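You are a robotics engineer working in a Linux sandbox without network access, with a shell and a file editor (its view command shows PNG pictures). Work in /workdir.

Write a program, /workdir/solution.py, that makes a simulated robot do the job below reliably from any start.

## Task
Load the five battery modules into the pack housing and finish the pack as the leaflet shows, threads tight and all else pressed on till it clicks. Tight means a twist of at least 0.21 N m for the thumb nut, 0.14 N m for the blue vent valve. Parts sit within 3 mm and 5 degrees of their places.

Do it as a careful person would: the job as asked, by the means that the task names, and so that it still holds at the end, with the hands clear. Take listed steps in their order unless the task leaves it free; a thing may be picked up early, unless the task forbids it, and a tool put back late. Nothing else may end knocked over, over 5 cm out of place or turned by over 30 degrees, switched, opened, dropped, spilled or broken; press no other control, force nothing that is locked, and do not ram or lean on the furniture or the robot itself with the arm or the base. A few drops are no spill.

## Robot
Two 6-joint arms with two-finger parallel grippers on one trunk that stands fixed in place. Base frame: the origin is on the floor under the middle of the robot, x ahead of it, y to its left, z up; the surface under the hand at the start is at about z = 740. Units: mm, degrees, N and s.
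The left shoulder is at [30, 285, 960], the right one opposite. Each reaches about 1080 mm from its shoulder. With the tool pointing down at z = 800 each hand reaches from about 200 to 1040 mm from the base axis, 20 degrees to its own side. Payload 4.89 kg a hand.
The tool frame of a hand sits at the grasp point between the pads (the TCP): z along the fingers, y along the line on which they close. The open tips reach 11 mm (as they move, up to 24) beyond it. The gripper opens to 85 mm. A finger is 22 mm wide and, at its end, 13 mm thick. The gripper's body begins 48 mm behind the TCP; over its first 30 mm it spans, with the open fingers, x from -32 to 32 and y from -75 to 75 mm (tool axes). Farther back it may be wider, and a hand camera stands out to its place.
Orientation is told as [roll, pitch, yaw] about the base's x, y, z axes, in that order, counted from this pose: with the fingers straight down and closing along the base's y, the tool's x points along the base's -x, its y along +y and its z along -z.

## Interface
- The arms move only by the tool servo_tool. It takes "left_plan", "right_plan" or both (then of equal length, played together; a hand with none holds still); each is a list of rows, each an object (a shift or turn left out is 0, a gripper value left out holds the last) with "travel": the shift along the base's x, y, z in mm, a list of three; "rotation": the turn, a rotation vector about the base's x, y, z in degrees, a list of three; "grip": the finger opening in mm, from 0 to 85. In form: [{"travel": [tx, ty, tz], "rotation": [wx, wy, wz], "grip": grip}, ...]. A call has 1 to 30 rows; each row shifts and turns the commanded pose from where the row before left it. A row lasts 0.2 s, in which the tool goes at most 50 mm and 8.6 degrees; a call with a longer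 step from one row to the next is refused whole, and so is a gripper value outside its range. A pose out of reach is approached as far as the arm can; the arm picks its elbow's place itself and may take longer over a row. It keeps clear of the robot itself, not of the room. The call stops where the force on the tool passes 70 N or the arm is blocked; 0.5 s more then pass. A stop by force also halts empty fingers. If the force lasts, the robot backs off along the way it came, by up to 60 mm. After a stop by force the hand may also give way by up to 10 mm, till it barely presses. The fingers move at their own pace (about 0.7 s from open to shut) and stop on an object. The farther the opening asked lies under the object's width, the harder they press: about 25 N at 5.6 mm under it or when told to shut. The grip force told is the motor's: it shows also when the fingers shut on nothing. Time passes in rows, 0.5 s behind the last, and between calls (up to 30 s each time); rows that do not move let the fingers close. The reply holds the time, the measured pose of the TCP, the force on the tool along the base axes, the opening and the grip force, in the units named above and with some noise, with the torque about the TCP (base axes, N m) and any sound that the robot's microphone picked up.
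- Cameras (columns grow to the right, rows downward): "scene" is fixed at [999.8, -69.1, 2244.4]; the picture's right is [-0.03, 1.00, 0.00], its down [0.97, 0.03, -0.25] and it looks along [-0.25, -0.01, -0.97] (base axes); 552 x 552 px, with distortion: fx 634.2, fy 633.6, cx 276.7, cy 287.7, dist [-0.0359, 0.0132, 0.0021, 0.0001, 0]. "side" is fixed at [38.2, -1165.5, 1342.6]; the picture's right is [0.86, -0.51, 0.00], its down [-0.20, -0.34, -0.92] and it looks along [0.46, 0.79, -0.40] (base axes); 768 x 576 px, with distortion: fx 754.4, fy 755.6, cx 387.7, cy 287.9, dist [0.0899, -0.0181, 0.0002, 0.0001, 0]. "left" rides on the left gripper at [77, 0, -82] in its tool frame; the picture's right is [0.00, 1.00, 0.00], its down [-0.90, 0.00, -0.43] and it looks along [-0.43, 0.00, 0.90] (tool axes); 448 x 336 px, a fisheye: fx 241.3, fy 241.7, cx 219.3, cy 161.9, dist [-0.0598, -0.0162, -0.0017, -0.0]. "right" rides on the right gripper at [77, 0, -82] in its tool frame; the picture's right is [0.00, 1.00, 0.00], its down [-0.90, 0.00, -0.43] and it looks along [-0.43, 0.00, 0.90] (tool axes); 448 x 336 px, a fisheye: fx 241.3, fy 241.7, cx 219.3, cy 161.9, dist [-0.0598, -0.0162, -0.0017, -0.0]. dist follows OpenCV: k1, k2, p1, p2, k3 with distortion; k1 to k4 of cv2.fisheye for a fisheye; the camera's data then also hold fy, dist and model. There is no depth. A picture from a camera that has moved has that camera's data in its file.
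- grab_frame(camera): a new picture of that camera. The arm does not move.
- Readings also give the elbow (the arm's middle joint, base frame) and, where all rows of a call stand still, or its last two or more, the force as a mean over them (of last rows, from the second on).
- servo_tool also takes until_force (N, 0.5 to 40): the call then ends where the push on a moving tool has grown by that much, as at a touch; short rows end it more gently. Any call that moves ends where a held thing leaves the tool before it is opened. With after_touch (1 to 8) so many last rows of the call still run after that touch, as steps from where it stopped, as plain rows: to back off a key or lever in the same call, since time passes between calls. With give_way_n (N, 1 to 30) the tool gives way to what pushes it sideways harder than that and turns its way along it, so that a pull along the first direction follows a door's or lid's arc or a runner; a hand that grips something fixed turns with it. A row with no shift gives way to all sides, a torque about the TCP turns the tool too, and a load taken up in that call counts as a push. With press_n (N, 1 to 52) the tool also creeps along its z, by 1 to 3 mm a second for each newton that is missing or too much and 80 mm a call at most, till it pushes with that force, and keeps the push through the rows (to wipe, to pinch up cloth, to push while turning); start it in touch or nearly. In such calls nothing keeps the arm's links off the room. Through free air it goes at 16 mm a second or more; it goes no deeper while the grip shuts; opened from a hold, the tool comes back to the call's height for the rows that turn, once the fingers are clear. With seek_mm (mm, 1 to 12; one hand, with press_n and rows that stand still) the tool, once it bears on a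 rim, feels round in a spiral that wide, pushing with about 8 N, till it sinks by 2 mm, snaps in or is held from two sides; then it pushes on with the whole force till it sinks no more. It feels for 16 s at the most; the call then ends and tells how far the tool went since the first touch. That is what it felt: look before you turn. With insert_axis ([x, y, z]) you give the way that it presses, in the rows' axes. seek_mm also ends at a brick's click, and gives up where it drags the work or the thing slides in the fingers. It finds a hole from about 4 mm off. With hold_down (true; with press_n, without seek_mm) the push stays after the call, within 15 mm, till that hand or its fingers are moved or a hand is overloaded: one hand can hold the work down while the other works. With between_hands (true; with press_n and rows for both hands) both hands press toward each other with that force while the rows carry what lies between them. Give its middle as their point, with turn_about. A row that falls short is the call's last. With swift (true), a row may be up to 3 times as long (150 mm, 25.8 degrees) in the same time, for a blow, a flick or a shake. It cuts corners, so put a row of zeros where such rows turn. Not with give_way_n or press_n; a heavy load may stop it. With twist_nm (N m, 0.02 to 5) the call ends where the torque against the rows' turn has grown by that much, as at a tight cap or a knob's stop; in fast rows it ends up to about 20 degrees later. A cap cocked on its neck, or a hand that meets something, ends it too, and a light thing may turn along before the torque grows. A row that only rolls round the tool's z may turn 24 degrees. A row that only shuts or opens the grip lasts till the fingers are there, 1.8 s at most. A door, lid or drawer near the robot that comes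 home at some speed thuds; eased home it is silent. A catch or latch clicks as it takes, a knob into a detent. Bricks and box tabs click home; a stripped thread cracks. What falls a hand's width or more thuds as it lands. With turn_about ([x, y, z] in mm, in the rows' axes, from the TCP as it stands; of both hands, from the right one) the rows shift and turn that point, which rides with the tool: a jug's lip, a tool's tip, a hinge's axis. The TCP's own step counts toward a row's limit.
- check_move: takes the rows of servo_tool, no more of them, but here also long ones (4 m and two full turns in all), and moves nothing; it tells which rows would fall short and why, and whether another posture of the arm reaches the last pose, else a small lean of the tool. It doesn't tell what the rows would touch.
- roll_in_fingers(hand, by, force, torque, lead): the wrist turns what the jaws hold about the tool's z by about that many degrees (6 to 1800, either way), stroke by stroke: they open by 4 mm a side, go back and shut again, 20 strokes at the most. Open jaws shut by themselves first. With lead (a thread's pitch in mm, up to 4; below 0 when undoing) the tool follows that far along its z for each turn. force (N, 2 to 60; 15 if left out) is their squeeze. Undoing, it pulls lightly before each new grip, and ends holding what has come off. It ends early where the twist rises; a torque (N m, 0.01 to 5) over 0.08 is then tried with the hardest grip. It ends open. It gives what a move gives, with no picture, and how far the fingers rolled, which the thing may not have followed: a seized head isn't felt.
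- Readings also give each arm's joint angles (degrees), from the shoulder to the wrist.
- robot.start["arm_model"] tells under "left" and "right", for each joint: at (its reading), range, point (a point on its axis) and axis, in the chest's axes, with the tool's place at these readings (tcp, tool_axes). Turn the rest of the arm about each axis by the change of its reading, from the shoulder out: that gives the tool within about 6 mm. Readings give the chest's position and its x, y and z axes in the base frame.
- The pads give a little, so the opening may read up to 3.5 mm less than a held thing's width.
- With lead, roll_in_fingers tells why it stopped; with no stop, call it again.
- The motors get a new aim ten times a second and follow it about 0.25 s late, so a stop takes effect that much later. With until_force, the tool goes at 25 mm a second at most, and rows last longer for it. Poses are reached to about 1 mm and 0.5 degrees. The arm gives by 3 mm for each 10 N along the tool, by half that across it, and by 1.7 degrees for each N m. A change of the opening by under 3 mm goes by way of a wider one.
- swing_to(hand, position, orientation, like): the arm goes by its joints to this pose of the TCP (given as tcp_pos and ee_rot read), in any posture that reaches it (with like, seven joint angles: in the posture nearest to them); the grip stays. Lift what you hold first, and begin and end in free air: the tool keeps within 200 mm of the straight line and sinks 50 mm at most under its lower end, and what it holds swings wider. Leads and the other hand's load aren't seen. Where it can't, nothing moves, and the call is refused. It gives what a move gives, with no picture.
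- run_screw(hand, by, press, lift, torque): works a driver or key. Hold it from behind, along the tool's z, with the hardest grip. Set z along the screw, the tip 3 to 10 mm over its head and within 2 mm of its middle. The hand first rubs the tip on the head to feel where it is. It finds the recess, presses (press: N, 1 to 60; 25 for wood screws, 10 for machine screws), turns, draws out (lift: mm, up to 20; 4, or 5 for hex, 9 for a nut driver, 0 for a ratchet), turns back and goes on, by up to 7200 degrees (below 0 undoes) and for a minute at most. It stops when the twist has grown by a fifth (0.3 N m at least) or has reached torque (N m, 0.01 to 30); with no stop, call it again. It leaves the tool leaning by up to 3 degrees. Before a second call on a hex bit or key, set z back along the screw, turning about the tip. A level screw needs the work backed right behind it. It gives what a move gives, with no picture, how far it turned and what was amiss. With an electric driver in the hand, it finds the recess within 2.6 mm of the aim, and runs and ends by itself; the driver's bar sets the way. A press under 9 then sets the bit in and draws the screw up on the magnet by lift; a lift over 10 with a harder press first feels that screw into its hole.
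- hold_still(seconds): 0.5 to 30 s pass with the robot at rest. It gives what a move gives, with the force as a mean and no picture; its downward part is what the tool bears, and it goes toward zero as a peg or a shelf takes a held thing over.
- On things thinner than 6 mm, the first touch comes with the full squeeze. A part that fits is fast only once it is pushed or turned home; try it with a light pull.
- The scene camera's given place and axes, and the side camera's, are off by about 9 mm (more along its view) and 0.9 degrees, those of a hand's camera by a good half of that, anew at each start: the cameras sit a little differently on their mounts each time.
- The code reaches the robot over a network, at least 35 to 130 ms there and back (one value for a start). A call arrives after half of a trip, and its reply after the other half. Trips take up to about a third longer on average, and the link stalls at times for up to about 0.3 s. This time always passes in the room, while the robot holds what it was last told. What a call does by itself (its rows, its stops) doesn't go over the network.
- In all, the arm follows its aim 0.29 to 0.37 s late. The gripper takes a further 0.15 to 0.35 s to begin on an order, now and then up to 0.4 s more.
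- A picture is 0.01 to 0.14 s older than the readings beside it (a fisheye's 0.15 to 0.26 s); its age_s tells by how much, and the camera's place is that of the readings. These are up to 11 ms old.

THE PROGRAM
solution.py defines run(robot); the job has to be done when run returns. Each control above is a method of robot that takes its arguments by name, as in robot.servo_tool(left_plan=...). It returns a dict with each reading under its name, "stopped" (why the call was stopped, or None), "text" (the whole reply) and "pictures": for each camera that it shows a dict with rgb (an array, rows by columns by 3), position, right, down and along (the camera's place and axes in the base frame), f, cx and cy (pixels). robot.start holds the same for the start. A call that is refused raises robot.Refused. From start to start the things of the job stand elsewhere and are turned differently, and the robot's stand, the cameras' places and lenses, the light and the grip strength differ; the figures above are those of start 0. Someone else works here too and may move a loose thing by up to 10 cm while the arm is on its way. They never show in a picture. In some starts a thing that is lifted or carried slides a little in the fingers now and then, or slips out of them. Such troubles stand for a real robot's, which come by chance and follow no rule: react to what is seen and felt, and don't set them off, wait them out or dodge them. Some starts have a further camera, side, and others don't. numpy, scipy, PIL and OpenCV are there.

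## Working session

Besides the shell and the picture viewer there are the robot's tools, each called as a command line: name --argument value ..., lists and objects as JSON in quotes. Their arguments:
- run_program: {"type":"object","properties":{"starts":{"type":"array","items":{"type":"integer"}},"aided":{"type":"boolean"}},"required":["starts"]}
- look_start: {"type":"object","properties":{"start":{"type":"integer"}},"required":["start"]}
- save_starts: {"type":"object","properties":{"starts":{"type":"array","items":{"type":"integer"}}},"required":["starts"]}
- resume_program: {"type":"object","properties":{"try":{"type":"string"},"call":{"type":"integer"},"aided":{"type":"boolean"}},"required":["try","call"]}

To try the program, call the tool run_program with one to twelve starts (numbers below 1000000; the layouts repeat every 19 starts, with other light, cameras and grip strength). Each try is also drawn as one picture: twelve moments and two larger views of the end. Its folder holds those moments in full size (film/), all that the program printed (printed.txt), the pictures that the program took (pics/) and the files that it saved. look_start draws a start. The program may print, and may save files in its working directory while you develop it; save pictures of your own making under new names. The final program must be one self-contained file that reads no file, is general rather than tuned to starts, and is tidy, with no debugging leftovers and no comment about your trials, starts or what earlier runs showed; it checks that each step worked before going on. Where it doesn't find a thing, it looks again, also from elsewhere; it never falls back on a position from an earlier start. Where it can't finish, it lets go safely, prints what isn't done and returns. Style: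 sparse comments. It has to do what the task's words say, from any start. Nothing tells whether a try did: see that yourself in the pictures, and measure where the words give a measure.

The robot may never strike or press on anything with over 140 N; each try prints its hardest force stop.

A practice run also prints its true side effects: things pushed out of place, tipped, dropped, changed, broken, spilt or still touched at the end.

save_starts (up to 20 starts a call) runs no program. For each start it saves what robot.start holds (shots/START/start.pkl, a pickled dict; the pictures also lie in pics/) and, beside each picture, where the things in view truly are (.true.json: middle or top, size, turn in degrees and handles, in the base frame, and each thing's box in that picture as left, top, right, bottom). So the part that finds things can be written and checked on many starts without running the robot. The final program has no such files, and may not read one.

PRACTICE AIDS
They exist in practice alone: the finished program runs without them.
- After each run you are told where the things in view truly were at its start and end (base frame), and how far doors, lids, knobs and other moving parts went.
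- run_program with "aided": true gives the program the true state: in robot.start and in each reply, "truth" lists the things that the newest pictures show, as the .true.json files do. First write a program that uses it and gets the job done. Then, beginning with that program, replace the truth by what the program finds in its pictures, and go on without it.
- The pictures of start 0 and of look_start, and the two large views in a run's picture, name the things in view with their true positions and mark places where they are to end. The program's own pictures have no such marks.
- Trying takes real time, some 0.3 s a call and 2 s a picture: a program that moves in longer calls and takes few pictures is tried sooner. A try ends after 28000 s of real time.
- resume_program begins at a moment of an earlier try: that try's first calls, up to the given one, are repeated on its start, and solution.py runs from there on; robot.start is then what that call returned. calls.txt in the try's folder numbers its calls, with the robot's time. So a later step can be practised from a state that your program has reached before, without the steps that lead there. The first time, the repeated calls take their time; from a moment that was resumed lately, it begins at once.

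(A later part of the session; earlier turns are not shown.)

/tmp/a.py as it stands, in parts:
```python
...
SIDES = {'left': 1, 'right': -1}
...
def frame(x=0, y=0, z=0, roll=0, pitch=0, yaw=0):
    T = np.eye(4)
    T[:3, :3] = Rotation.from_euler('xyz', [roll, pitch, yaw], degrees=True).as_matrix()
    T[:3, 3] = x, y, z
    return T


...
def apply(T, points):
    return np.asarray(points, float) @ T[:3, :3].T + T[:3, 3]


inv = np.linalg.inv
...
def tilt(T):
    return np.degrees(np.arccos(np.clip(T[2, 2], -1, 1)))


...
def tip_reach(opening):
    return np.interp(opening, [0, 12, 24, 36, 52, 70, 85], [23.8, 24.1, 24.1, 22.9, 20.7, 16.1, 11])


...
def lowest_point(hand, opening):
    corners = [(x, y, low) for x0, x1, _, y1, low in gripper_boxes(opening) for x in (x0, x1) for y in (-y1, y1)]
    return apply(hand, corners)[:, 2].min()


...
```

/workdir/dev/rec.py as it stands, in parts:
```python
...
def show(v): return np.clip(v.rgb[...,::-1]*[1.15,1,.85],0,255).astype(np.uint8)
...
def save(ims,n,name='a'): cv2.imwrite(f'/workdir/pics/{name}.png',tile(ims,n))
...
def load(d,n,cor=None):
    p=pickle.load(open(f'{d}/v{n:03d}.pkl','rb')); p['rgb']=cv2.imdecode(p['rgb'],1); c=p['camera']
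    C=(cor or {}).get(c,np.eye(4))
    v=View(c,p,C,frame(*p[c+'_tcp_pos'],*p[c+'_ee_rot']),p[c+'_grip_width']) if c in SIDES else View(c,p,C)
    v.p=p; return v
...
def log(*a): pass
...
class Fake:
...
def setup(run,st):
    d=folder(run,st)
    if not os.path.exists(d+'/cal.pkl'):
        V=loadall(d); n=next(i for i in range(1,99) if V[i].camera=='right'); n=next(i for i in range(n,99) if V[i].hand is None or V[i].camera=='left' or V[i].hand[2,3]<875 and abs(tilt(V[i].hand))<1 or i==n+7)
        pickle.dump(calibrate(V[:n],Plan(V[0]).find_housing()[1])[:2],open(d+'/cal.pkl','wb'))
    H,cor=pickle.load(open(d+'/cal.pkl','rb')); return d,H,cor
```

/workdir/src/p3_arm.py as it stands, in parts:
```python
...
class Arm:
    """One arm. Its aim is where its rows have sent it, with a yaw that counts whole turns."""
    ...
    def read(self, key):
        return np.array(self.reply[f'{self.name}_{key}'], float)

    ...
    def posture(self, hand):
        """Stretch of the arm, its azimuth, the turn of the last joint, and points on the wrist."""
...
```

```bash
cd /workdir/dev; cat > t16.py <<'EOF'
from rec import *
import re
for run,st in ((21,1),(22,2),(22,24)):
    d,H,cor=setup(run,st); L=open(d+'/log.txt').read().split('\n'); A={n[0]:Arm(Fake(st),n) for n in SIDES}
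    for i,l in enumerate(L):
        if l.startswith('   #') and 'view' not in l:
            w=l.split(); p=[float(x) for x in w[4:7]+w[8:11]]; T=frame(*p); g=float(w[20])
            if 'blocked' in l or tilt(T)>30 and (w[3]!='1' and g>20 and float(w[21])<5 and p[2]<790):
                print(st,w[0],w[2],np.array(p),'g',g,'low',round(lowest_point(T,g)-H[2,3],1),'tips',round(apply(T,[[s*11,0,-tip_reach(g)] for s in(-1,1)])[:,2].min()-H[2,3],1),'BLOCK' if 'blocked' in l else 'MET' if 'stopped' in l else '', apply(inv(H),A[w[2]].posture(T)[3]).round().ravel() if 'blocked' in l else '')
EOF
python t16.py; grep -E "^PLACED" ../runs/022_*/log.txt | cut -c9-110
```

```text
1 #85 l [814.7 565.6 765.6   0.   48.  -90. ] g 39.4 low 2.6 tips 2.6  
1 #338 r [ 878.4 -427.3  770.6    0.    47.9   90. ] g 37.0 low 7.4 tips 7.4 MET 
1 #350 r [ 871.5 -427.5  771.3   -0.4   47.9  119.7] g 36.3 low 7.9 tips 8.0 MET 
1 #363 r [ 878.3 -452.3  765.2    0.1   48.2  -90. ] g 36.2 low 1.9 tips 2.0  
2 #95 r [774.6   5.9 765.7  -0.2  46.1 -75.3] g 32.6 low 1.3 tips 1.4  
2 #128 l [ 726.7   34.3  926.8   81.4   -0.2 -106.6] g 85.5 low 116.6 tips 184.8 BLOCK [-37. 133. 223. -51. 138. 124.  -2. 263. 124.]
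2 #168 r [ 624.7 -482.6  770.9   -0.1   34.8 -143.4] g 61.0 low 9.2 tips 9.2  
2 #280 l [ 802.2   32.3  766.2    0.2   46.1 -134.6] g 38.9 low 2.3 tips 2.4  
2 #337 l [ 775.5  -80.3  766.5    0.3   46.1 -179.8] g 32.8 low 2.1 tips 2.2  
2 #362 l [751.1 -84.8 914.1 -82.8   0.4  98.2] g 85.1 low 102.9 tips 172.4 BLOCK [-22. -89. 204. -36. -78. 106.  49.  27. 106.]
2 #400 r [ 543.9 -470.6  765.7   -0.3   45.9 -120. ] g 37.2 low 1.6 tips 1.7  
24 #93 r [ 746.2 -253.8  765.3   -0.3   46.  -105.4] g 33.1 low 0.8 tips 0.9  
24 #221 l [608.8 543.8 763.1   0.  -42.  -73.2] g 79.9 low 2.0 tips 5.9  
24 #294 l [777.5 491.6 767.1   0.   46.   59.9] g 33.7 low 2.7 tips 2.7  
24 #324 l [745.1 454.5 922.7 -76.2  -0.3 133.6] g 84.8 low 116.3 tips 179.6 BLOCK [-10. 222. 240. -41. 222. 145. -43. 356. 145.]
24 #366 l [ 807.   309.3  767.2    0.3   46.3 -105.1] g 38.6 low 3.1 tips 3.3  
24 #396 l [791.4 317.4 913.1 -79.8  -0.1  93.8] g 84.9 low 104.0 tips 170.7 BLOCK [-31. 231. 216. -49. 231. 117. -53. 365. 117.]
24 #440 l [837.  132.7 766.4  -0.1  45.9  59.8] g 33.1 low 1.9 tips 1.9  
24 #472 l [809.4 134.5 914.7 -83.1   0.4 105.1] g 85.4 low 103.2 tips 172.9 BLOCK [ -8.   2. 203. -21.   7. 104.  28. 132. 104.]
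022_start2/log.txt:PLACED black pole cover 0 [770.0, 20.0, 740.27, 0.0, 0.0, 165.0]
022_start2/log.txt:PLACED black pole cover 90 [790.0, -20.0, 740.27, 0.0, 0.0, -75.0]
022_start2/log.txt:PLACED service plug 0 [630.0, -480.0, 740.27, 0.0, 0.0, 126.74]
022_start2/log.txt:PLACED service plug 71 [630.0, -480.0, 740.27, 0.0, 0.0, -53.26]
022_start2/log.txt:PLACED controller 0 [770.0, 140.0, 740.27, 0.0, 0.0, -85.94]
022_start2/log.txt:PLACED thumb nut 0 [810.0, 40.0, 740.27, 0.0, 0.0, 135.0]
022_start2/log.txt:PLACED red pole cover 0 [790.0, -80.0, 740.27, 0.0, 0.0, 0.0]
022_start2/log.txt:PLACED red pole cover 90 [770.0, -80.0, 740.27, 0.0, 0.0, 60.0]
022_start2/log.txt:PLACED vent valve 0 [550.0, -460.0, 740.27, 0.0, 0.0, 0.0]
022_start2/log.txt:PLACED vent valve 90 [550.0, -460.0, 740.27, 0.0, 0.0, -120.0]
022_start2/log.txt:PLACED link 180 [797.8, -413.36, 740.27, 0.0, 0.0, 33.48]
022_start2/log.txt:PLACED link 0 [778.31, -510.5, 740.27, 0.0, 0.0, 154.49]
022_start2/log.txt:PLACED link 0 [786.29, -539.41, 740.27, 0.0, 0.0, 167.88]
022_start24/log.txt:PLACED black pole cover 0 [750.0, -240.0, 740.42, 0.0, 0.0, 165.0]
022_start24/log.txt:PLACED black pole cover 90 [750.0, -240.0, 740.42, 0.0, 0.0, -135.0]
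022_start24/log.txt:PLACED service plug 0 [630.0, -220.0, 740.42, 0.0, 0.0, 31.29]
022_start24/log.txt:PLACED controller 0 [610.0, 540.0, 740.42, 0.0, 0.0, -163.31]
022_start24/log.txt:PLACED controller -90 [610.0, 540.0, 740.42, 0.0, 0.0, -163.31]
022_start24/log.txt:PLACED coolant cap 0 [770.0, 480.0, 740.42, 0.0, 0.0, 90.0]
022_start24/log.txt:PLACED coolant cap 90 [770.0, 460.0, 740.42, 0.0, 0.0, 90.0]
022_start24/log.txt:PLACED thumb nut 0 [810.0, 320.0, 740.42, 0.0, 0.0, 135.0]
022_start24/log.txt:PLACED thumb nut 90 [810.0, 320.0, 740.42, 0.0, 0.0, 45.0]
022_start24/log.txt:PLACED red pole cover 0 [830.0, 120.0, 740.42, 0.0, 0.0, 90.0]
022_start24/log.txt:PLACED red pole cover 90 [830.0, 140.0, 740.42, 0.0, 0.0, 60.0]
022_start24/log.txt:PLACED link 180 [708.66, 498.12, 740.42, 0.0, 0.0, 1.7]
022_start24/log.txt:PLACED link 0 [668.3, -342.37, 740.42, 0.0, 0.0, 34.25]
022_start24/log.txt:PLACED link 180 [550.96, -373.92, 740.42, 0.0, 0.0, -1.6]
```

```bash
cd /workdir/dev; grep -n "push\|force on" ../runs/022_start24/log.txt | grep -v "g [0-9.]* [1-9][0-9]\." | cut -c1-140; cat > t17.py <<'EOF'
from rec import *
ims=[]
d,H,cor=setup(21,1); ims+= [show(load(d,n,cor)) for n in (61,63)]
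d,H,cor=setup(22,24); L=open(d+'/log.txt').read().split('\n')
for i,l in enumerate(L):
    if 'force on' in l and float(l.split()[21])<5 and float(l.split()[6])<830:
        n=int([x for x in L[:i] if ' view ' in x][-1].split()[2]); ims.append(show(load(d,n,cor))); print(n,l[:70])
save(ims,3)
EOF
python t17.py
```

```text
134:   #129 240.1 r 11 750.5 -218.5 807.9 R 86.7 1.0 178.7 F -0.4 -1.4 1.5 M 0.14 0.01 0.04 g 33.0 0.0 stopped in row 3 (right hand): the fo
182:   #174 310.0 r 10 634.5 -226.3 800.9 R 0.0 -43.1 121.2 F 0.5 0.3 0.7 M -0.04 0.0 0.01 g 61.6 0.2 stopped in row 5 (right hand): the for
512:   #484 845.0 l 20 730.4 -183.5 810.3 R 0.1 0.1 89.9 F -0.3 0.1 1.0 M -0.02 0.01 0.03 g 36.7 0.8 hardest press of base, trunk or arm so 
24    #129 240.1 r 11 750.5 -218.5 807.9 R 86.7 1.0 178.7 F -0.4 -1.4 1.5
30    #174 310.0 r 10 634.5 -226.3 800.9 R 0.0 -43.1 121.2 F 0.5 0.3 0.7 
73    #484 845.0 l 20 730.4 -183.5 810.3 R 0.1 0.1 89.9 F -0.3 0.1 1.0 M 
```

View /workdir/pics/a.png

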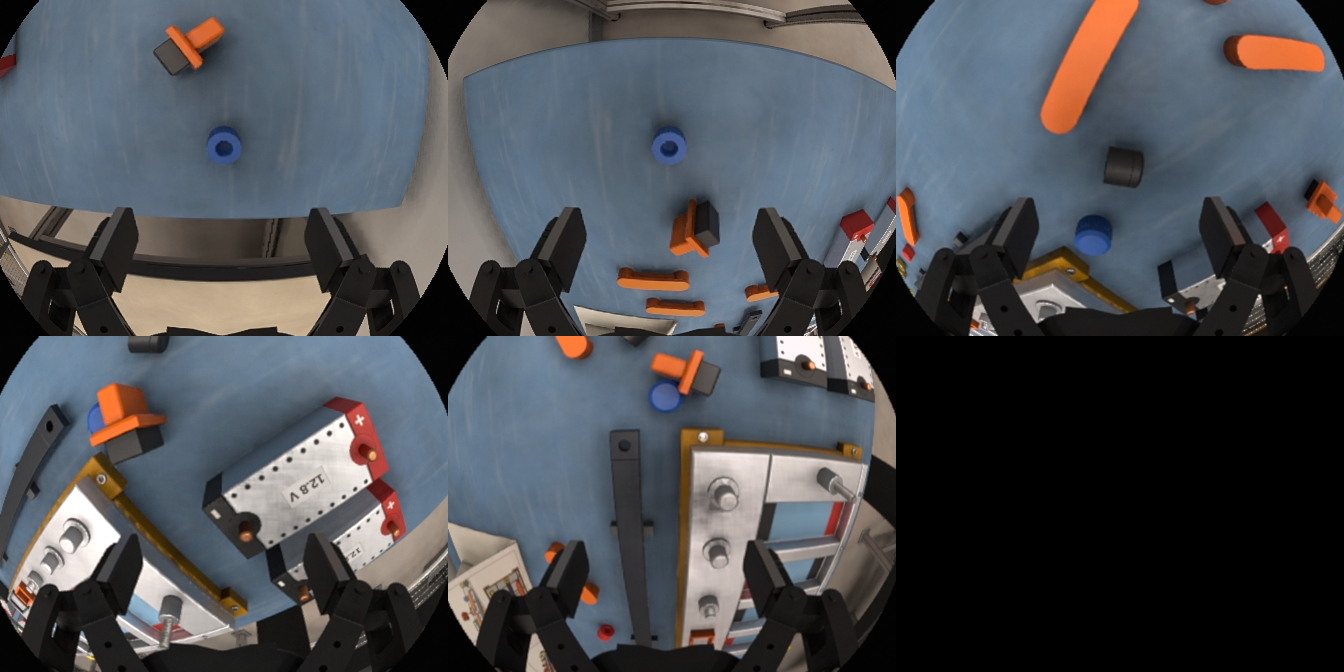

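```bash
cd /workdir/runs; sed -n 143,166p 022_start24/log.txt | cut -c1-200; grep -B7 -A1 "left the tool" 022_start2/log.txt | cut -c1-170
```

```text
   #138 261.7 r 2 602.7 -391.1 790.6 R -0.8 -1.4 31.0 F 0.5 -0.1 0.5 M 0.01 0.03 -0.01 g 14.0 25.7 
   #139 262.8 r 2 602.7 -391.1 790.6 R -0.8 -1.4 31.0 F 0.7 0.7 -0.5 M -0.03 0.01 -0.01 g 14.0 25.7 
   #140 view 26 right
GRIP service plug 0 True [-1.06, 0.0, -50.17, 0.0, 1.4, 0.0] seen [0.21, 0.33, -0.05, 0.01, -0.05, -0.04] 0.72 0.65
   #141 264.8 r 5 603.1 -390.9 892.1 R -0.8 -1.4 31.0 F 0.5 0.3 -1.2 M -0.01 -0.01 0.0 g 14.0 25.6 
   #142 266.3 r 4 630.0 -220.0 891.7 R -1.0 -2.9 30.9 F 0.1 1.0 -0.1 M 0.0 0.05 -0.02 g 14.0 25.3 
   #143 268.1 r 5 633.7 -218.3 839.3 R -1.0 -3.2 30.9 F 0.4 3.5 39.7 M 0.03 0.44 -0.05 g 14.0 26.0 
   #144 269.1 r 16 634.2 -218.7 839.5 R -0.8 -3.2 30.9 F -0.1 1.6 2.7 M 0.05 0.08 0.0 g 14.0 25.5 stopped in row 3 (right hand): the force on the tool changed by as much as was asked; the commanded po
   #145 270.1 r 1 634.3 -218.8 839.6 R -1.0 -3.2 30.9 F -0.5 0.0 2.9 M -0.03 0.06 0.01 g 14.0 25.7 
   #146 271.4 r 1 634.7 -218.7 838.5 R -1.0 -3.2 30.9 F -0.6 0.1 0.5 M -0.01 -0.03 -0.03 g 27.7 0.2 
PLACED service plug 0 [630.0, -220.0, 740.42, 0.0, 0.0, 31.29]
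   #147 272.4 r 1 634.9 -218.3 863.8 R -1.0 -3.2 30.9 F -0.7 -0.4 0.9 M 0.03 -0.02 -0.04 g 27.3 0.0 
   #148 276.9 r 19 634.6 -219.1 862.5 R -0.9 -2.0 -125.3 F 0.1 -0.7 -0.3 M -0.06 0.01 -0.01 g 85.2 0.0 
   #149 277.9 r 1 634.1 -218.9 823.5 R -0.9 -2.1 -125.3 F 0.0 -0.3 0.1 M 0.0 0.0 -0.03 g 84.8 0.1 
   #150 279.0 r 2 633.7 -218.7 823.4 R -0.9 -2.0 -125.3 F 0.2 -1.1 -0.1 M 0.02 0.01 -0.01 g 84.8 0.0 
   #151 view 27 right
   #152 280.1 r 1 634.3 -219.3 862.1 R -0.8 -2.0 -125.3 F -0.2 0.0 -0.2 M 0.0 -0.02 0.02 g 85.2 0.0 
   #153 283.0 r 11 634.7 -219.2 864.0 R -0.9 -1.9 -35.4 F 0.6 -0.3 -0.5 M 0.0 0.0 -0.04 g 85.2 0.1 
   #154 284.0 r 1 634.4 -218.4 824.7 R -1.0 -1.9 -35.4 F 0.6 0.4 0.0 M -0.03 0.03 0.0 g 84.7 0.0 
   #155 285.1 r 2 634.4 -218.5 824.6 R -0.9 -1.9 -35.4 F 0.4 1.0 0.2 M -0.01 -0.02 0.0 g 84.7 0.0 
   #156 view 28 right
   #157 286.2 r 1 633.6 -217.7 862.7 R -0.9 -2.0 -35.4 F -0.8 0.2 -0.5 M 0.0 0.0 0.0 g 85.5 0.2 
   #158 289.1 r 11 634.5 -218.3 863.7 R -1.0 -1.9 54.4 F 0.7 0.7 -0.2 M -0.02 -0.01 0.0 g 85.5 0.2 
   #159 290.1 r 1 634.3 -217.7 825.2 R -0.9 -1.8 54.3 F -0.3 -1.3 0.3 M 0.03 0.01 -0.01 g 84.7 0.0 
   #277 498.6 l 3 802.0 32.4 816.4 R -0.3 45.8 -135.5 F -0.1 -0.2 -0.1 M -0.03 -0.03 0.0 g 38.9 0.1 
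   #278 500.0 l 3 802.0 31.3 814.4 R 0.2 46.1 -135.1 F -0.2 -0.4 0.2 M -0.03 0.03 -0.01 g 38.9 0.1 
   #279 501.3 l 3 800.9 32.5 810.8 R 0.2 46.1 -135.1 F 0.5 -0.8 1.1 M 0.01 0.02 -0.01 g 38.9 0.1 
   #280 504.1 l 10 802.2 32.3 766.2 R 0.2 46.1 -134.6 F -1.2 -0.2 0.5 M 0.0 0.0 0.01 g 38.9 0.1 
   #281 505.4 l 1 802.2 32.3 766.2 R 0.2 46.1 -134.6 F -0.3 0.1 0.0 M -0.01 -0.02 -0.05 g 28.8 20.1 
   #282 506.5 l 2 802.2 32.3 766.2 R 0.2 46.1 -134.6 F -0.8 0.3 -0.3 M 0.01 -0.02 0.0 g 28.8 19.6 
   #283 508.3 l 4 802.5 32.2 864.9 R 0.1 46.1 -134.6 F 1.1 0.6 0.2 M 0.0 0.01 0.0 g 17.5 0.1 
   #284 509.1 l 15 802.7 32.3 865.3 R 0.1 46.0 -134.6 F 0.1 0.2 0.3 M -0.02 0.0 0.03 g 17.5 0.0 stopped in row 1 (left hand): the held thing left the tool; the commanded 
   #285 510.2 l 2 802.5 32.2 865.1 R 0.1 46.1 -134.6 F 0.6 -0.9 0.4 M -0.03 0.0 -0.02 g 17.5 0.1 
```

```bash
cd /workdir; ls; ls dev src; wc -l src/*; cat build.sh; cat dev/mk.sh; cat dev/ed.py; cat src/dev_tail.py
```

```text
build.sh
dev
pics
runs
shots
solution.py
src
src_v018
start0
dev:
base0.py
base1.py
base2.py
cal1.py
cam.py
dims.py
dims2.py
drops.py
e1.py
e2.py
e3.py
ed.py
ends.py
geo.py
mk.sh
par_cam.pkl
par_tcp.pkl
rec.py
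t1.py
t10.py
t11.py
t12.py
t13.py
t14.py
t15.py
t16.py
t17.py
t2.py
t3.py
t4.py
t5.py
t6.py
t6s.py
t7.py
t8.py
t9.py
x1.py
x2.py
x3.py

src:
dev_tail.py
p1_model.py
p2_vision.py
p3_arm.py
p4_job.py
   30 src/dev_tail.py
  307 src/p1_model.py
  357 src/p2_vision.py
  150 src/p3_arm.py
  653 src/p4_job.py
 1497 total
#!/bin/sh
cd /workdir; cat src/p[0-9]*.py src/dev_tail.py > solution.py; python -m pyflakes solution.py 2>/dev/null; python -c "import ast;ast.parse(open('solution.py').read())"; wc -l solution.py
#!/bin/sh
cd /workdir; (cat src/p[0-9]*.py; echo "$2"; cat dev/$1; cat src/dev_tail.py) > solution.py; python -m pyflakes solution.py 2>/dev/null | grep -v redefin; wc -l solution.py
m,v,a,j='/workdir/src/p1_model.py','/workdir/src/p2_vision.py','/workdir/src/p3_arm.py','/workdir/src/p4_job.py'
def sub(f,a,b,n=1):
    s=open(f).read(); assert s.count(a)==n,(f,a,s.count(a)); open(f,'w').write(s.replace(a,b))
def between(f,a,b,new):
    s=open(f).read(); i=s.index(a); k=s.index(b,i+1) if b else len(s); open(f,'w').write(s[:i]+new+s[k:])


import pickle, time, traceback
LOG = open('log.txt', 'w')
def log(*a):
    print(*[np.round(x, 2).tolist() if isinstance(x, (np.ndarray, float, np.floating)) else x for x in a], file=LOG, flush=True)
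class Recorder:
    def __init__(s, robot):
        s.r, s.start, s.Refused, s.n, s.last, s.calls = robot, robot.start, robot.Refused, 0, robot.start, 0
    def __getattr__(s, name):
        def call(**k):
            o = getattr(s.r, name)(**k); s.calls += 1
            if name == 'grab_frame':
                p = dict(o['pictures'][k['camera']]); p['camera'] = k['camera']; p['truth'] = o.get('truth')
                p['rgb'] = cv2.imencode('.png', np.asarray(p['rgb']))[1]
                p.update({key: v for key, v in s.last.items() if key.startswith(('left_', 'right_'))})
                pickle.dump(p, open(f'v{s.n:03d}.pkl', 'wb')); log(f'   #{s.calls} view {s.n}', k['camera']); s.n += 1
                return o
            s.last = o; h = 'left' if 'left_plan' in k or k.get('hand') == 'left' else 'right'
            ex = [l[:110] for l in o['text'].split('\n') if not l.startswith(('t:', 'left_', 'right_', 'chest', 'left joints', 'right joints', 'stops so far'))]
            f = lambda key: ' '.join(str(x) for x in o[f'{h}_{key}'])
            log(f'   #{s.calls} {o["t"]}', h[0], len(k.get(h + '_plan', [])), f('tcp_pos'), 'R', f('ee_rot'), 'F', f('force'), 'M', f('moment'), 'g', o[h + '_grip_width'], o[h + '_grasp_force'], ' | '.join(ex))
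            return o
        return call
_run = run
def run(robot):
    t = time.time()
    try: _run(Recorder(robot))
    except Exception: print(traceback.format_exc()[-1500:])
    print('real', round(time.time() - t), 'cpu', round(time.process_time()))
```

```bash
cd /workdir; cat src/p1_model.py
```

```text
"""Assembles the battery pack in the order of the leaflet.

Poses are 4x4 matrices or [x, y, z, roll, pitch, yaw] in mm and degrees. A hand's frame sits at
its TCP with z toward the wrist; a part's frame sits at the middle of its underside.
"""
from collections import namedtuple
from dataclasses import dataclass, replace
from functools import cache, cached_property
from itertools import groupby, product

import cv2
import numpy as np
from scipy.optimize import least_squares
from scipy.spatial import cKDTree
from scipy.spatial.transform import Rotation

TABLE = 740.0
SIDES = {'left': 1, 'right': -1}


# ---------------------------------------------------------------- geometry

def frame(x=0, y=0, z=0, roll=0, pitch=0, yaw=0):
    T = np.eye(4)
    T[:3, :3] = Rotation.from_euler('xyz', [roll, pitch, yaw], degrees=True).as_matrix()
    T[:3, 3] = x, y, z
    return T


def numbers(T):
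    return np.r_[T[:3, 3], Rotation.from_matrix(T[:3, :3]).as_euler('xyz', degrees=True)]


def apply(T, points):
    return np.asarray(points, float) @ T[:3, :3].T + T[:3, 3]


inv = np.linalg.inv
norm = np.linalg.norm


def wrap(angle, period=360):
    return (angle + period / 2) % period - period / 2


def heading(T):
    return np.degrees(np.arctan2(T[1, 0], T[0, 0]))


def tilt(T):
    return np.degrees(np.arccos(np.clip(T[2, 2], -1, 1)))


def box(x0, x1, y0, y1):
    return np.array([[x0, y0], [x1, y0], [x1, y1], [x0, y1]], float)


def plate(half_x, half_y, x=0, y=0):
    return box(x - half_x, x + half_x, y - half_y, y + half_y)


def disc(radius, x=0, y=0):
    a = np.arange(28) * np.pi / 14
    return np.c_[x + radius * np.cos(a), y + radius * np.sin(a)]


def stadium(half_length, radius):
    a = np.linspace(-np.pi / 2, np.pi / 2, 13)
    end = np.c_[half_length + radius * np.cos(a), radius * np.sin(a)]
    return np.vstack([end, -end])


class Prism(namedtuple('Prism', 'outline z0 z1 colour', defaults=[None])):
    """A convex outline drawn up from z0 to z1."""

    @cached_property
    def points(self):
        """Points along its upper and lower rim."""
        ends = zip(self.outline, np.roll(self.outline, -1, 0))
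        rim = np.vstack([np.linspace(a, b, int(norm(b - a) / 7) + 1, endpoint=False) for a, b in ends])
        return np.vstack([np.c_[rim, np.full(len(rim), z)] for z in (self.z1, self.z0)])

    def entry(self, eye, points):
        """Where the rays from eye through points enter it (1 is at the point, inf is a miss)."""
        side = np.roll(self.outline, -1, 0) - self.outline
        normals = np.vstack([np.c_[side[:, 1], -side[:, 0], np.zeros(len(side))], [0, 0, 1], [0, 0, -1]])
        levels = np.r_[(normals[:-2, :2] * self.outline).sum(1), self.z1, -self.z0]
        slope = (points - eye) @ normals.T
        t = (levels - normals @ eye) / np.where(slope == 0, 1e-9, slope)
        first, last = np.where(slope < 0, t, -np.inf).max(1), np.where(slope >= 0, t, np.inf).min(1)
        return np.where((first < last) & (last > 0), first, np.inf)

    def silhouette(self, eye):
        """Rows of point, tangent and outward direction along its outline as seen from eye."""
        side = np.roll(self.outline, -1, 0) - self.outline
        length = norm(side, axis=1)
        along = side / length[:, None]
        out = np.c_[along[:, 1], -along[:, 0]]
        facing = ((eye[:2] - self.outline) * out).sum(1) > 0
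        rows = []
        for i, corner in enumerate(self.outline):
            for z, up, seen in ((self.z1, 1, eye[2] > self.z1), (self.z0, -1, eye[2] < self.z0)):
                if facing[i] != seen:
                    rows += [[*(corner + a * side[i]), z, *along[i], 0, *out[i], up] for a in stations(length[i])]
            if facing[i] != facing[i - 1] and self.z1 - self.z0 > 8:
                rows += [[*corner, self.z0 + a * (self.z1 - self.z0), 0, 0, 1, *(out[i] + out[i - 1]), 0]
                         for a in stations(self.z1 - self.z0)]
        return np.array(rows).reshape(-1, 9)


def stations(length):
    count = max(1, int(length / 2.6))
    at = (np.arange(count) + .5) / count
    return at[1:-1] if count > 2 else at


# ---------------------------------------------------------------- the kit

# Weights of red, green and blue that make each colour stand out from its surroundings.
CONTRAST = {
    'red': (.8, -.6, -.2), 'orange': (.6, 0, -.8), 'yellow': (.3, .4, -.9), 'brass': (.3, .4, -.9),
    'green': (-.7, .9, -.4), 'blue': (-.7, -.6, 1.1), 'dark': (-.3, -.3, -.4), 'grey': (.3, -.2, -.9),
    'hole': (-.5, -.5, 0), 'white': (.7, .2, 0), 'paper': (.7, .2, 0),
}


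@dataclass(eq=False)
class Kind:
    name: str
    prisms: list
    period: float = 0        # it looks the same after this turn; 0 if it is round
    width: float = 0         # between the pads
    tips: float = 0          # height of the fingertips on it
    shifts: tuple = (0,)     # places along it where it may be gripped
    top: float = 0           # height of the face to press on
    rolls: tuple = (90, 180)  # it may come to rest rolled so far about its x
    roll: float = 0
    upright: 'Kind' = None

    def __post_init__(self):
        self.upright = self.upright or self
        self.length = 2 * max(prism.outline[:, 0].max() for prism in self.prisms)
        self.long = self.length > 80
        self.lie = np.eye(4)
        points = np.vstack([prism.points for prism in self.prisms])
        if self.roll:
            self.lie = frame(roll=self.roll, yaw=0 if self.long else 90) @ frame(z=-self.top / 2)
            heights = apply(self.lie, points)[:, 2]
            self.lie[2, 3] -= heights.min()
            self.width = self.length if not self.long else self.width if self.roll == 180 else self.top
            self.tips, self.top = self.tips * np.ptp(heights) / self.top, np.ptp(heights)
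            if self.roll != 180:
                self.period = 360
        self.points = apply(self.lie, points)

    @cached_property
    def tipped(self):
        """The part's other rests, each with a frame of its own on the table and y where the pads close."""
        return [replace(self, roll=roll, rolls=(), shifts=self.shifts if self.long else (0,)) for roll in self.rolls]

    @property
    def righted(self):
        """The rest that one turn toward upright leads to, and its frame in this one's."""
        following = self.upright.tipped[0] if self.roll == 180 else self.upright
        return following, self.lie @ inv(following.lie)

    def edges(self, eye):
        """Rows of point, tangent, outward direction and contrast of the edges seen from eye."""
        rows, eye = [], apply(inv(self.lie), eye)
        for prism in self.prisms:
            if prism.colour in CONTRAST:
                edge = prism.silhouette(eye)
                for other in self.prisms:
                    if other is not prism:
                        t = other.entry(eye, edge[:, :3] + .5 * edge[:, 6:])
                        edge = edge[t == np.inf if other.colour == prism.colour else t >= 1]
                rows.append(np.c_[edge, np.tile(CONTRAST[prism.colour], (len(edge), 1))])
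        return carry_edges(self.lie, np.vstack(rows))


def carry_edges(T, rows):
    return np.c_[apply(T, rows[:, :3]), rows[:, 3:6] @ T[:3, :3].T, rows[:, 6:9] @ T[:3, :3].T, rows[:, 9:]]


def cap(name, radius, height, colour, tips=9):
    prisms = [Prism(disc(radius), 0, height - 2, colour), Prism(disc(radius - 1.2), height - 2, height, colour)]
    if colour == 'yellow':
        prisms.append(Prism(disc(5), height, height + .1, 'solid'))
    prisms.append(Prism(disc(7), -.1, 0, 'hole'))
    return Kind(name, prisms, 0, 2 * radius, tips, top=height)


MODULE = Kind('module', [
    Prism(box(44, 60, -26, 26), 0, 40, 'red'), Prism(box(-60, -44, -26, 26), 0, 40, 'dark'),
    Prism(plate(44, 26), 0, 40), Prism(plate(33, 20), 40, 40.1, 'metal'),
    Prism(disc(10, 45), 40, 41), Prism(disc(10, -45), 40, 41),
    Prism(disc(3.5, 45), 41, 53), Prism(disc(3.5, -45), 41, 53)], 360, 52, 24, (0, 22, -22, 36, -36), 40, (90, -90))
BAR = Kind('clamp bar', [
    Prism(plate(210, 12), 0, 10, 'grey'), Prism(disc(5, 198), 10, 10.1), Prism(disc(5, -198), 10, 10.1)],
    180, 24, 2.5, top=10, rolls=())
NUT = Kind('thumb nut', [
    Prism(disc(15), 6.7, 19, 'brass'), Prism(disc(9), 0, 6.7), Prism(disc(4), 19, 19.1, 'hole')], 0, 30, 7, top=19)
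LINK = Kind('link', [
    Prism(stadium(36, 10.9), 16, 19.8, 'orange'), Prism(disc(10.8, 36), 0, 16, 'orange'),
    Prism(disc(10.8, -36), 0, 16, 'orange')], 180, 22, 8, (0, 20, -20, 34, -34), 19.8)
RED_COVER = cap('red pole cover', 11.9, 22.2, 'red')
BLACK_COVER = cap('black pole cover', 11.9, 22.2, 'dark')
COOLANT_CAP = cap('coolant cap', 12.3, 22.8, 'yellow')
VALVE = cap('vent valve', 13.9, 20, 'blue', 6)
CONTROLLER = Kind('controller', [
    Prism(plate(35.2, 16.9), 0, 32.2, 'green'), Prism(box(-10.6, 31.6, -11.2, 11.2), 32.2, 32.3, 'white'),
    Prism(box(-31.4, -15.2, -11, 11), 32.2, 38), Prism(box(-31.4, -15.2, -11, 11), 38, 38.1, 'white')],
    360, 34, 14, (0, 12, -12), 32.3, (90, -90, 180))
PLUG = Kind('service plug', [
    Prism(plate(25.8, 15.8), 15, 21, 'orange'), Prism(plate(21.3, 6.6), 21, 45.3, 'orange'),
    Prism(plate(20, 10.6), 0, 15, 'dark')], 180, 14, 25, top=45.3, rolls=(71, 111))
BAR_REST = 12
STAND = Kind('stand', [Prism(plate(110, 8), 0, 4), *[Prism(plate(8, 25, x), 0, BAR_REST) for x in (-110, 110)]])
LEAFLET = Kind('leaflet', [Prism(box(0, 302, -211, 211), -1, 0, 'paper')], 360)
LEAFLET_SLOPE = 60

# The housing's frame sits on the table under the middle bay, x toward the ports.
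BAYS = 72 * np.arange(-2, 3)
RED_END = (-1, 1, -1, 1, -1)
FLOOR, RIM, STUD_Y = 22, 38, 198


class HousingKind(Kind):
    WALLS = [Prism(box(-61, 61, y + 27, y + 45), 0, RIM - .3) for y in (-216, *BAYS)] + [
        Prism(box(61, 123, -213, 213), 0, RIM - .3), Prism(box(-75, -61, -213, 213), 0, RIM - .3)]

    def edges(self, eye):
        rows = []

        def line(a, b, count, out, contrast):
            along = np.subtract(b, a) / norm(np.subtract(b, a))
            rows.extend([*p, *along, *out, *contrast] for p in np.linspace(a, b, count))

        bright = np.full(3, 1 / 3)
        for y, red in zip(BAYS, RED_END):
            for s in (-1, 1):
                line((39.4 * s, y - 20, FLOOR), (39.4 * s, y + 20, FLOOR), 9, (-s, 0, 0),
                     CONTRAST['red' if s == red else 'dark'])
                if (eye[1] - y) * s > 50:
                    line((-45, y + 28.3 * s, RIM), (45, y + 28.3 * s, RIM), 10, (0, -s, 0), bright)
        for s in (-1, 1):
            line((-52, 213.5 * s, RIM), (112, 213.5 * s, RIM), 25, (0, s, 0), bright)
        line((123.5, -200, RIM), (123.5, 200, RIM), 45, (1, 0, 0), bright)
        rows = np.array(rows)
        for wall in self.WALLS:
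            rows = rows[wall.entry(eye, rows[:, :3]) >= 1]
        return rows


HOUSING = HousingKind('housing', [Prism(box(-75, 123.5, -213.5, 213.5), RIM - 1, RIM, 'white')] + [
    prism for y, red in zip(BAYS, RED_END) for prism in (
        Prism(plate(61, 28, 0, y), RIM, RIM + .1), Prism(plate(9, 22, 48 * red, y), FLOOR, FLOOR + .1, 'red'),
        Prism(plate(36, 20, 0, y), FLOOR, FLOOR + .1, 'table'))], 360)
HOUSING_SOLID = Kind('housing', [
    Prism(box(-74, 123.5, -213.5, 213.5), 0, RIM), Prism(box(-81.5, 131.5, -220.5, 220.5), 0, 14),
    *[Prism(plate(20, 228, x), 0, 14.5) for x in (-61.5, 111.5)],
    *[Prism(disc(r, 0, s * STUD_Y), RIM, z) for s in (-1, 1) for r, z in ((4, 89), (9, 60))],
    *[Prism(disc(7, 99, y), RIM, 60) for y in (-182, -125, -50)]])

# A step's part ends with its underside at x, y, z in the housing's frame and first meets its seat at the
# height entry. drag is the force that it may meet on the way in, press the push that it gets on its top.
# It is let go at release over its place: on top of its thread, or where the fingers would meet a stud.
Step = namedtuple('Step', 'kind x y z yaw entry drag press twist release', defaults=[5.5, 22, 0, 0])
JOB = [
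    *[Step(MODULE, 0, y, FLOOR, 90 - 90 * red, RIM, 2, 6, release=7 * (abs(y) > 100)) for y, red in zip(BAYS, RED_END)],
    Step(BAR, 0, 0, 62, 90, 89, 2, 6),
    *[Step(NUT, 0, y, 72, 0, 89, press=4, twist=.21, release=7.6) for y in (-STUD_Y, STUD_Y)],
    *[Step(LINK, x, y, 62.7, 90, 75) for x, y in ((-45, -108), (45, -36), (-45, 36), (45, 108))],
    Step(RED_COVER, -45, 144, 62.5, 0, 75), Step(BLACK_COVER, 45, -144, 62.5, 0, 75),
    *[Step(COOLANT_CAP, 99, y, 42.5, 0, 57.5) for y in (-182, -125)],
    Step(VALVE, 99, -50, 53.2, 0, 63, press=4, twist=.14, release=4.5),
    Step(CONTROLLER, 99, 135, 38, 90, 45), Step(PLUG, 99, 35, 39, 90, 52)]
THREAD_PITCH = 1.25


# ---------------------------------------------------------------- the gripper

def tip_reach(opening):
    return np.interp(opening, [0, 12, 24, 36, 52, 70, 85], [23.8, 24.1, 24.1, 22.9, 20.7, 16.1, 11])


def gripper_boxes(opening):
    """Rows of x0, x1, y0, y1 and the lowest z, for one half of the hand (y > 0)."""
    pad, tip = opening / 2, -tip_reach(opening)
    return np.array([[-11, 11, pad, pad + 13, tip], [-14, 14, pad, pad + 30, tip + 39],
                     [-18, 18, 12, 75, 29], [-36, 36, 0, 75, 47], [-102, 0, 0, 26, 64], [-62, 62, 0, 62, 170]])


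def clearance(hand, opening, points):
    """The least gap between the points and the gripper, or the space above it."""
    x, y, z = apply(inv(hand), points).T[:, :, None]
    x0, x1, y0, y1, low = gripper_boxes(opening).T
    return np.maximum.reduce([x0 - x, x - x1, y0 - abs(y), abs(y) - y1, low - z]).min(initial=99)


def lowest_point(hand, opening):
    corners = [(x, y, low) for x0, x1, _, y1, low in gripper_boxes(opening) for x in (x0, x1) for y in (-y1, y1)]
    return apply(hand, corners)[:, 2].min()


CAMERA_MOUNT = np.eye(4)
CAMERA_MOUNT[:3] = np.c_[frame(pitch=-25.54)[:3, :3] @ [[0, 1, 0], [1, 0, 0], [0, 0, -1]], [-77, 0, 82]]
```

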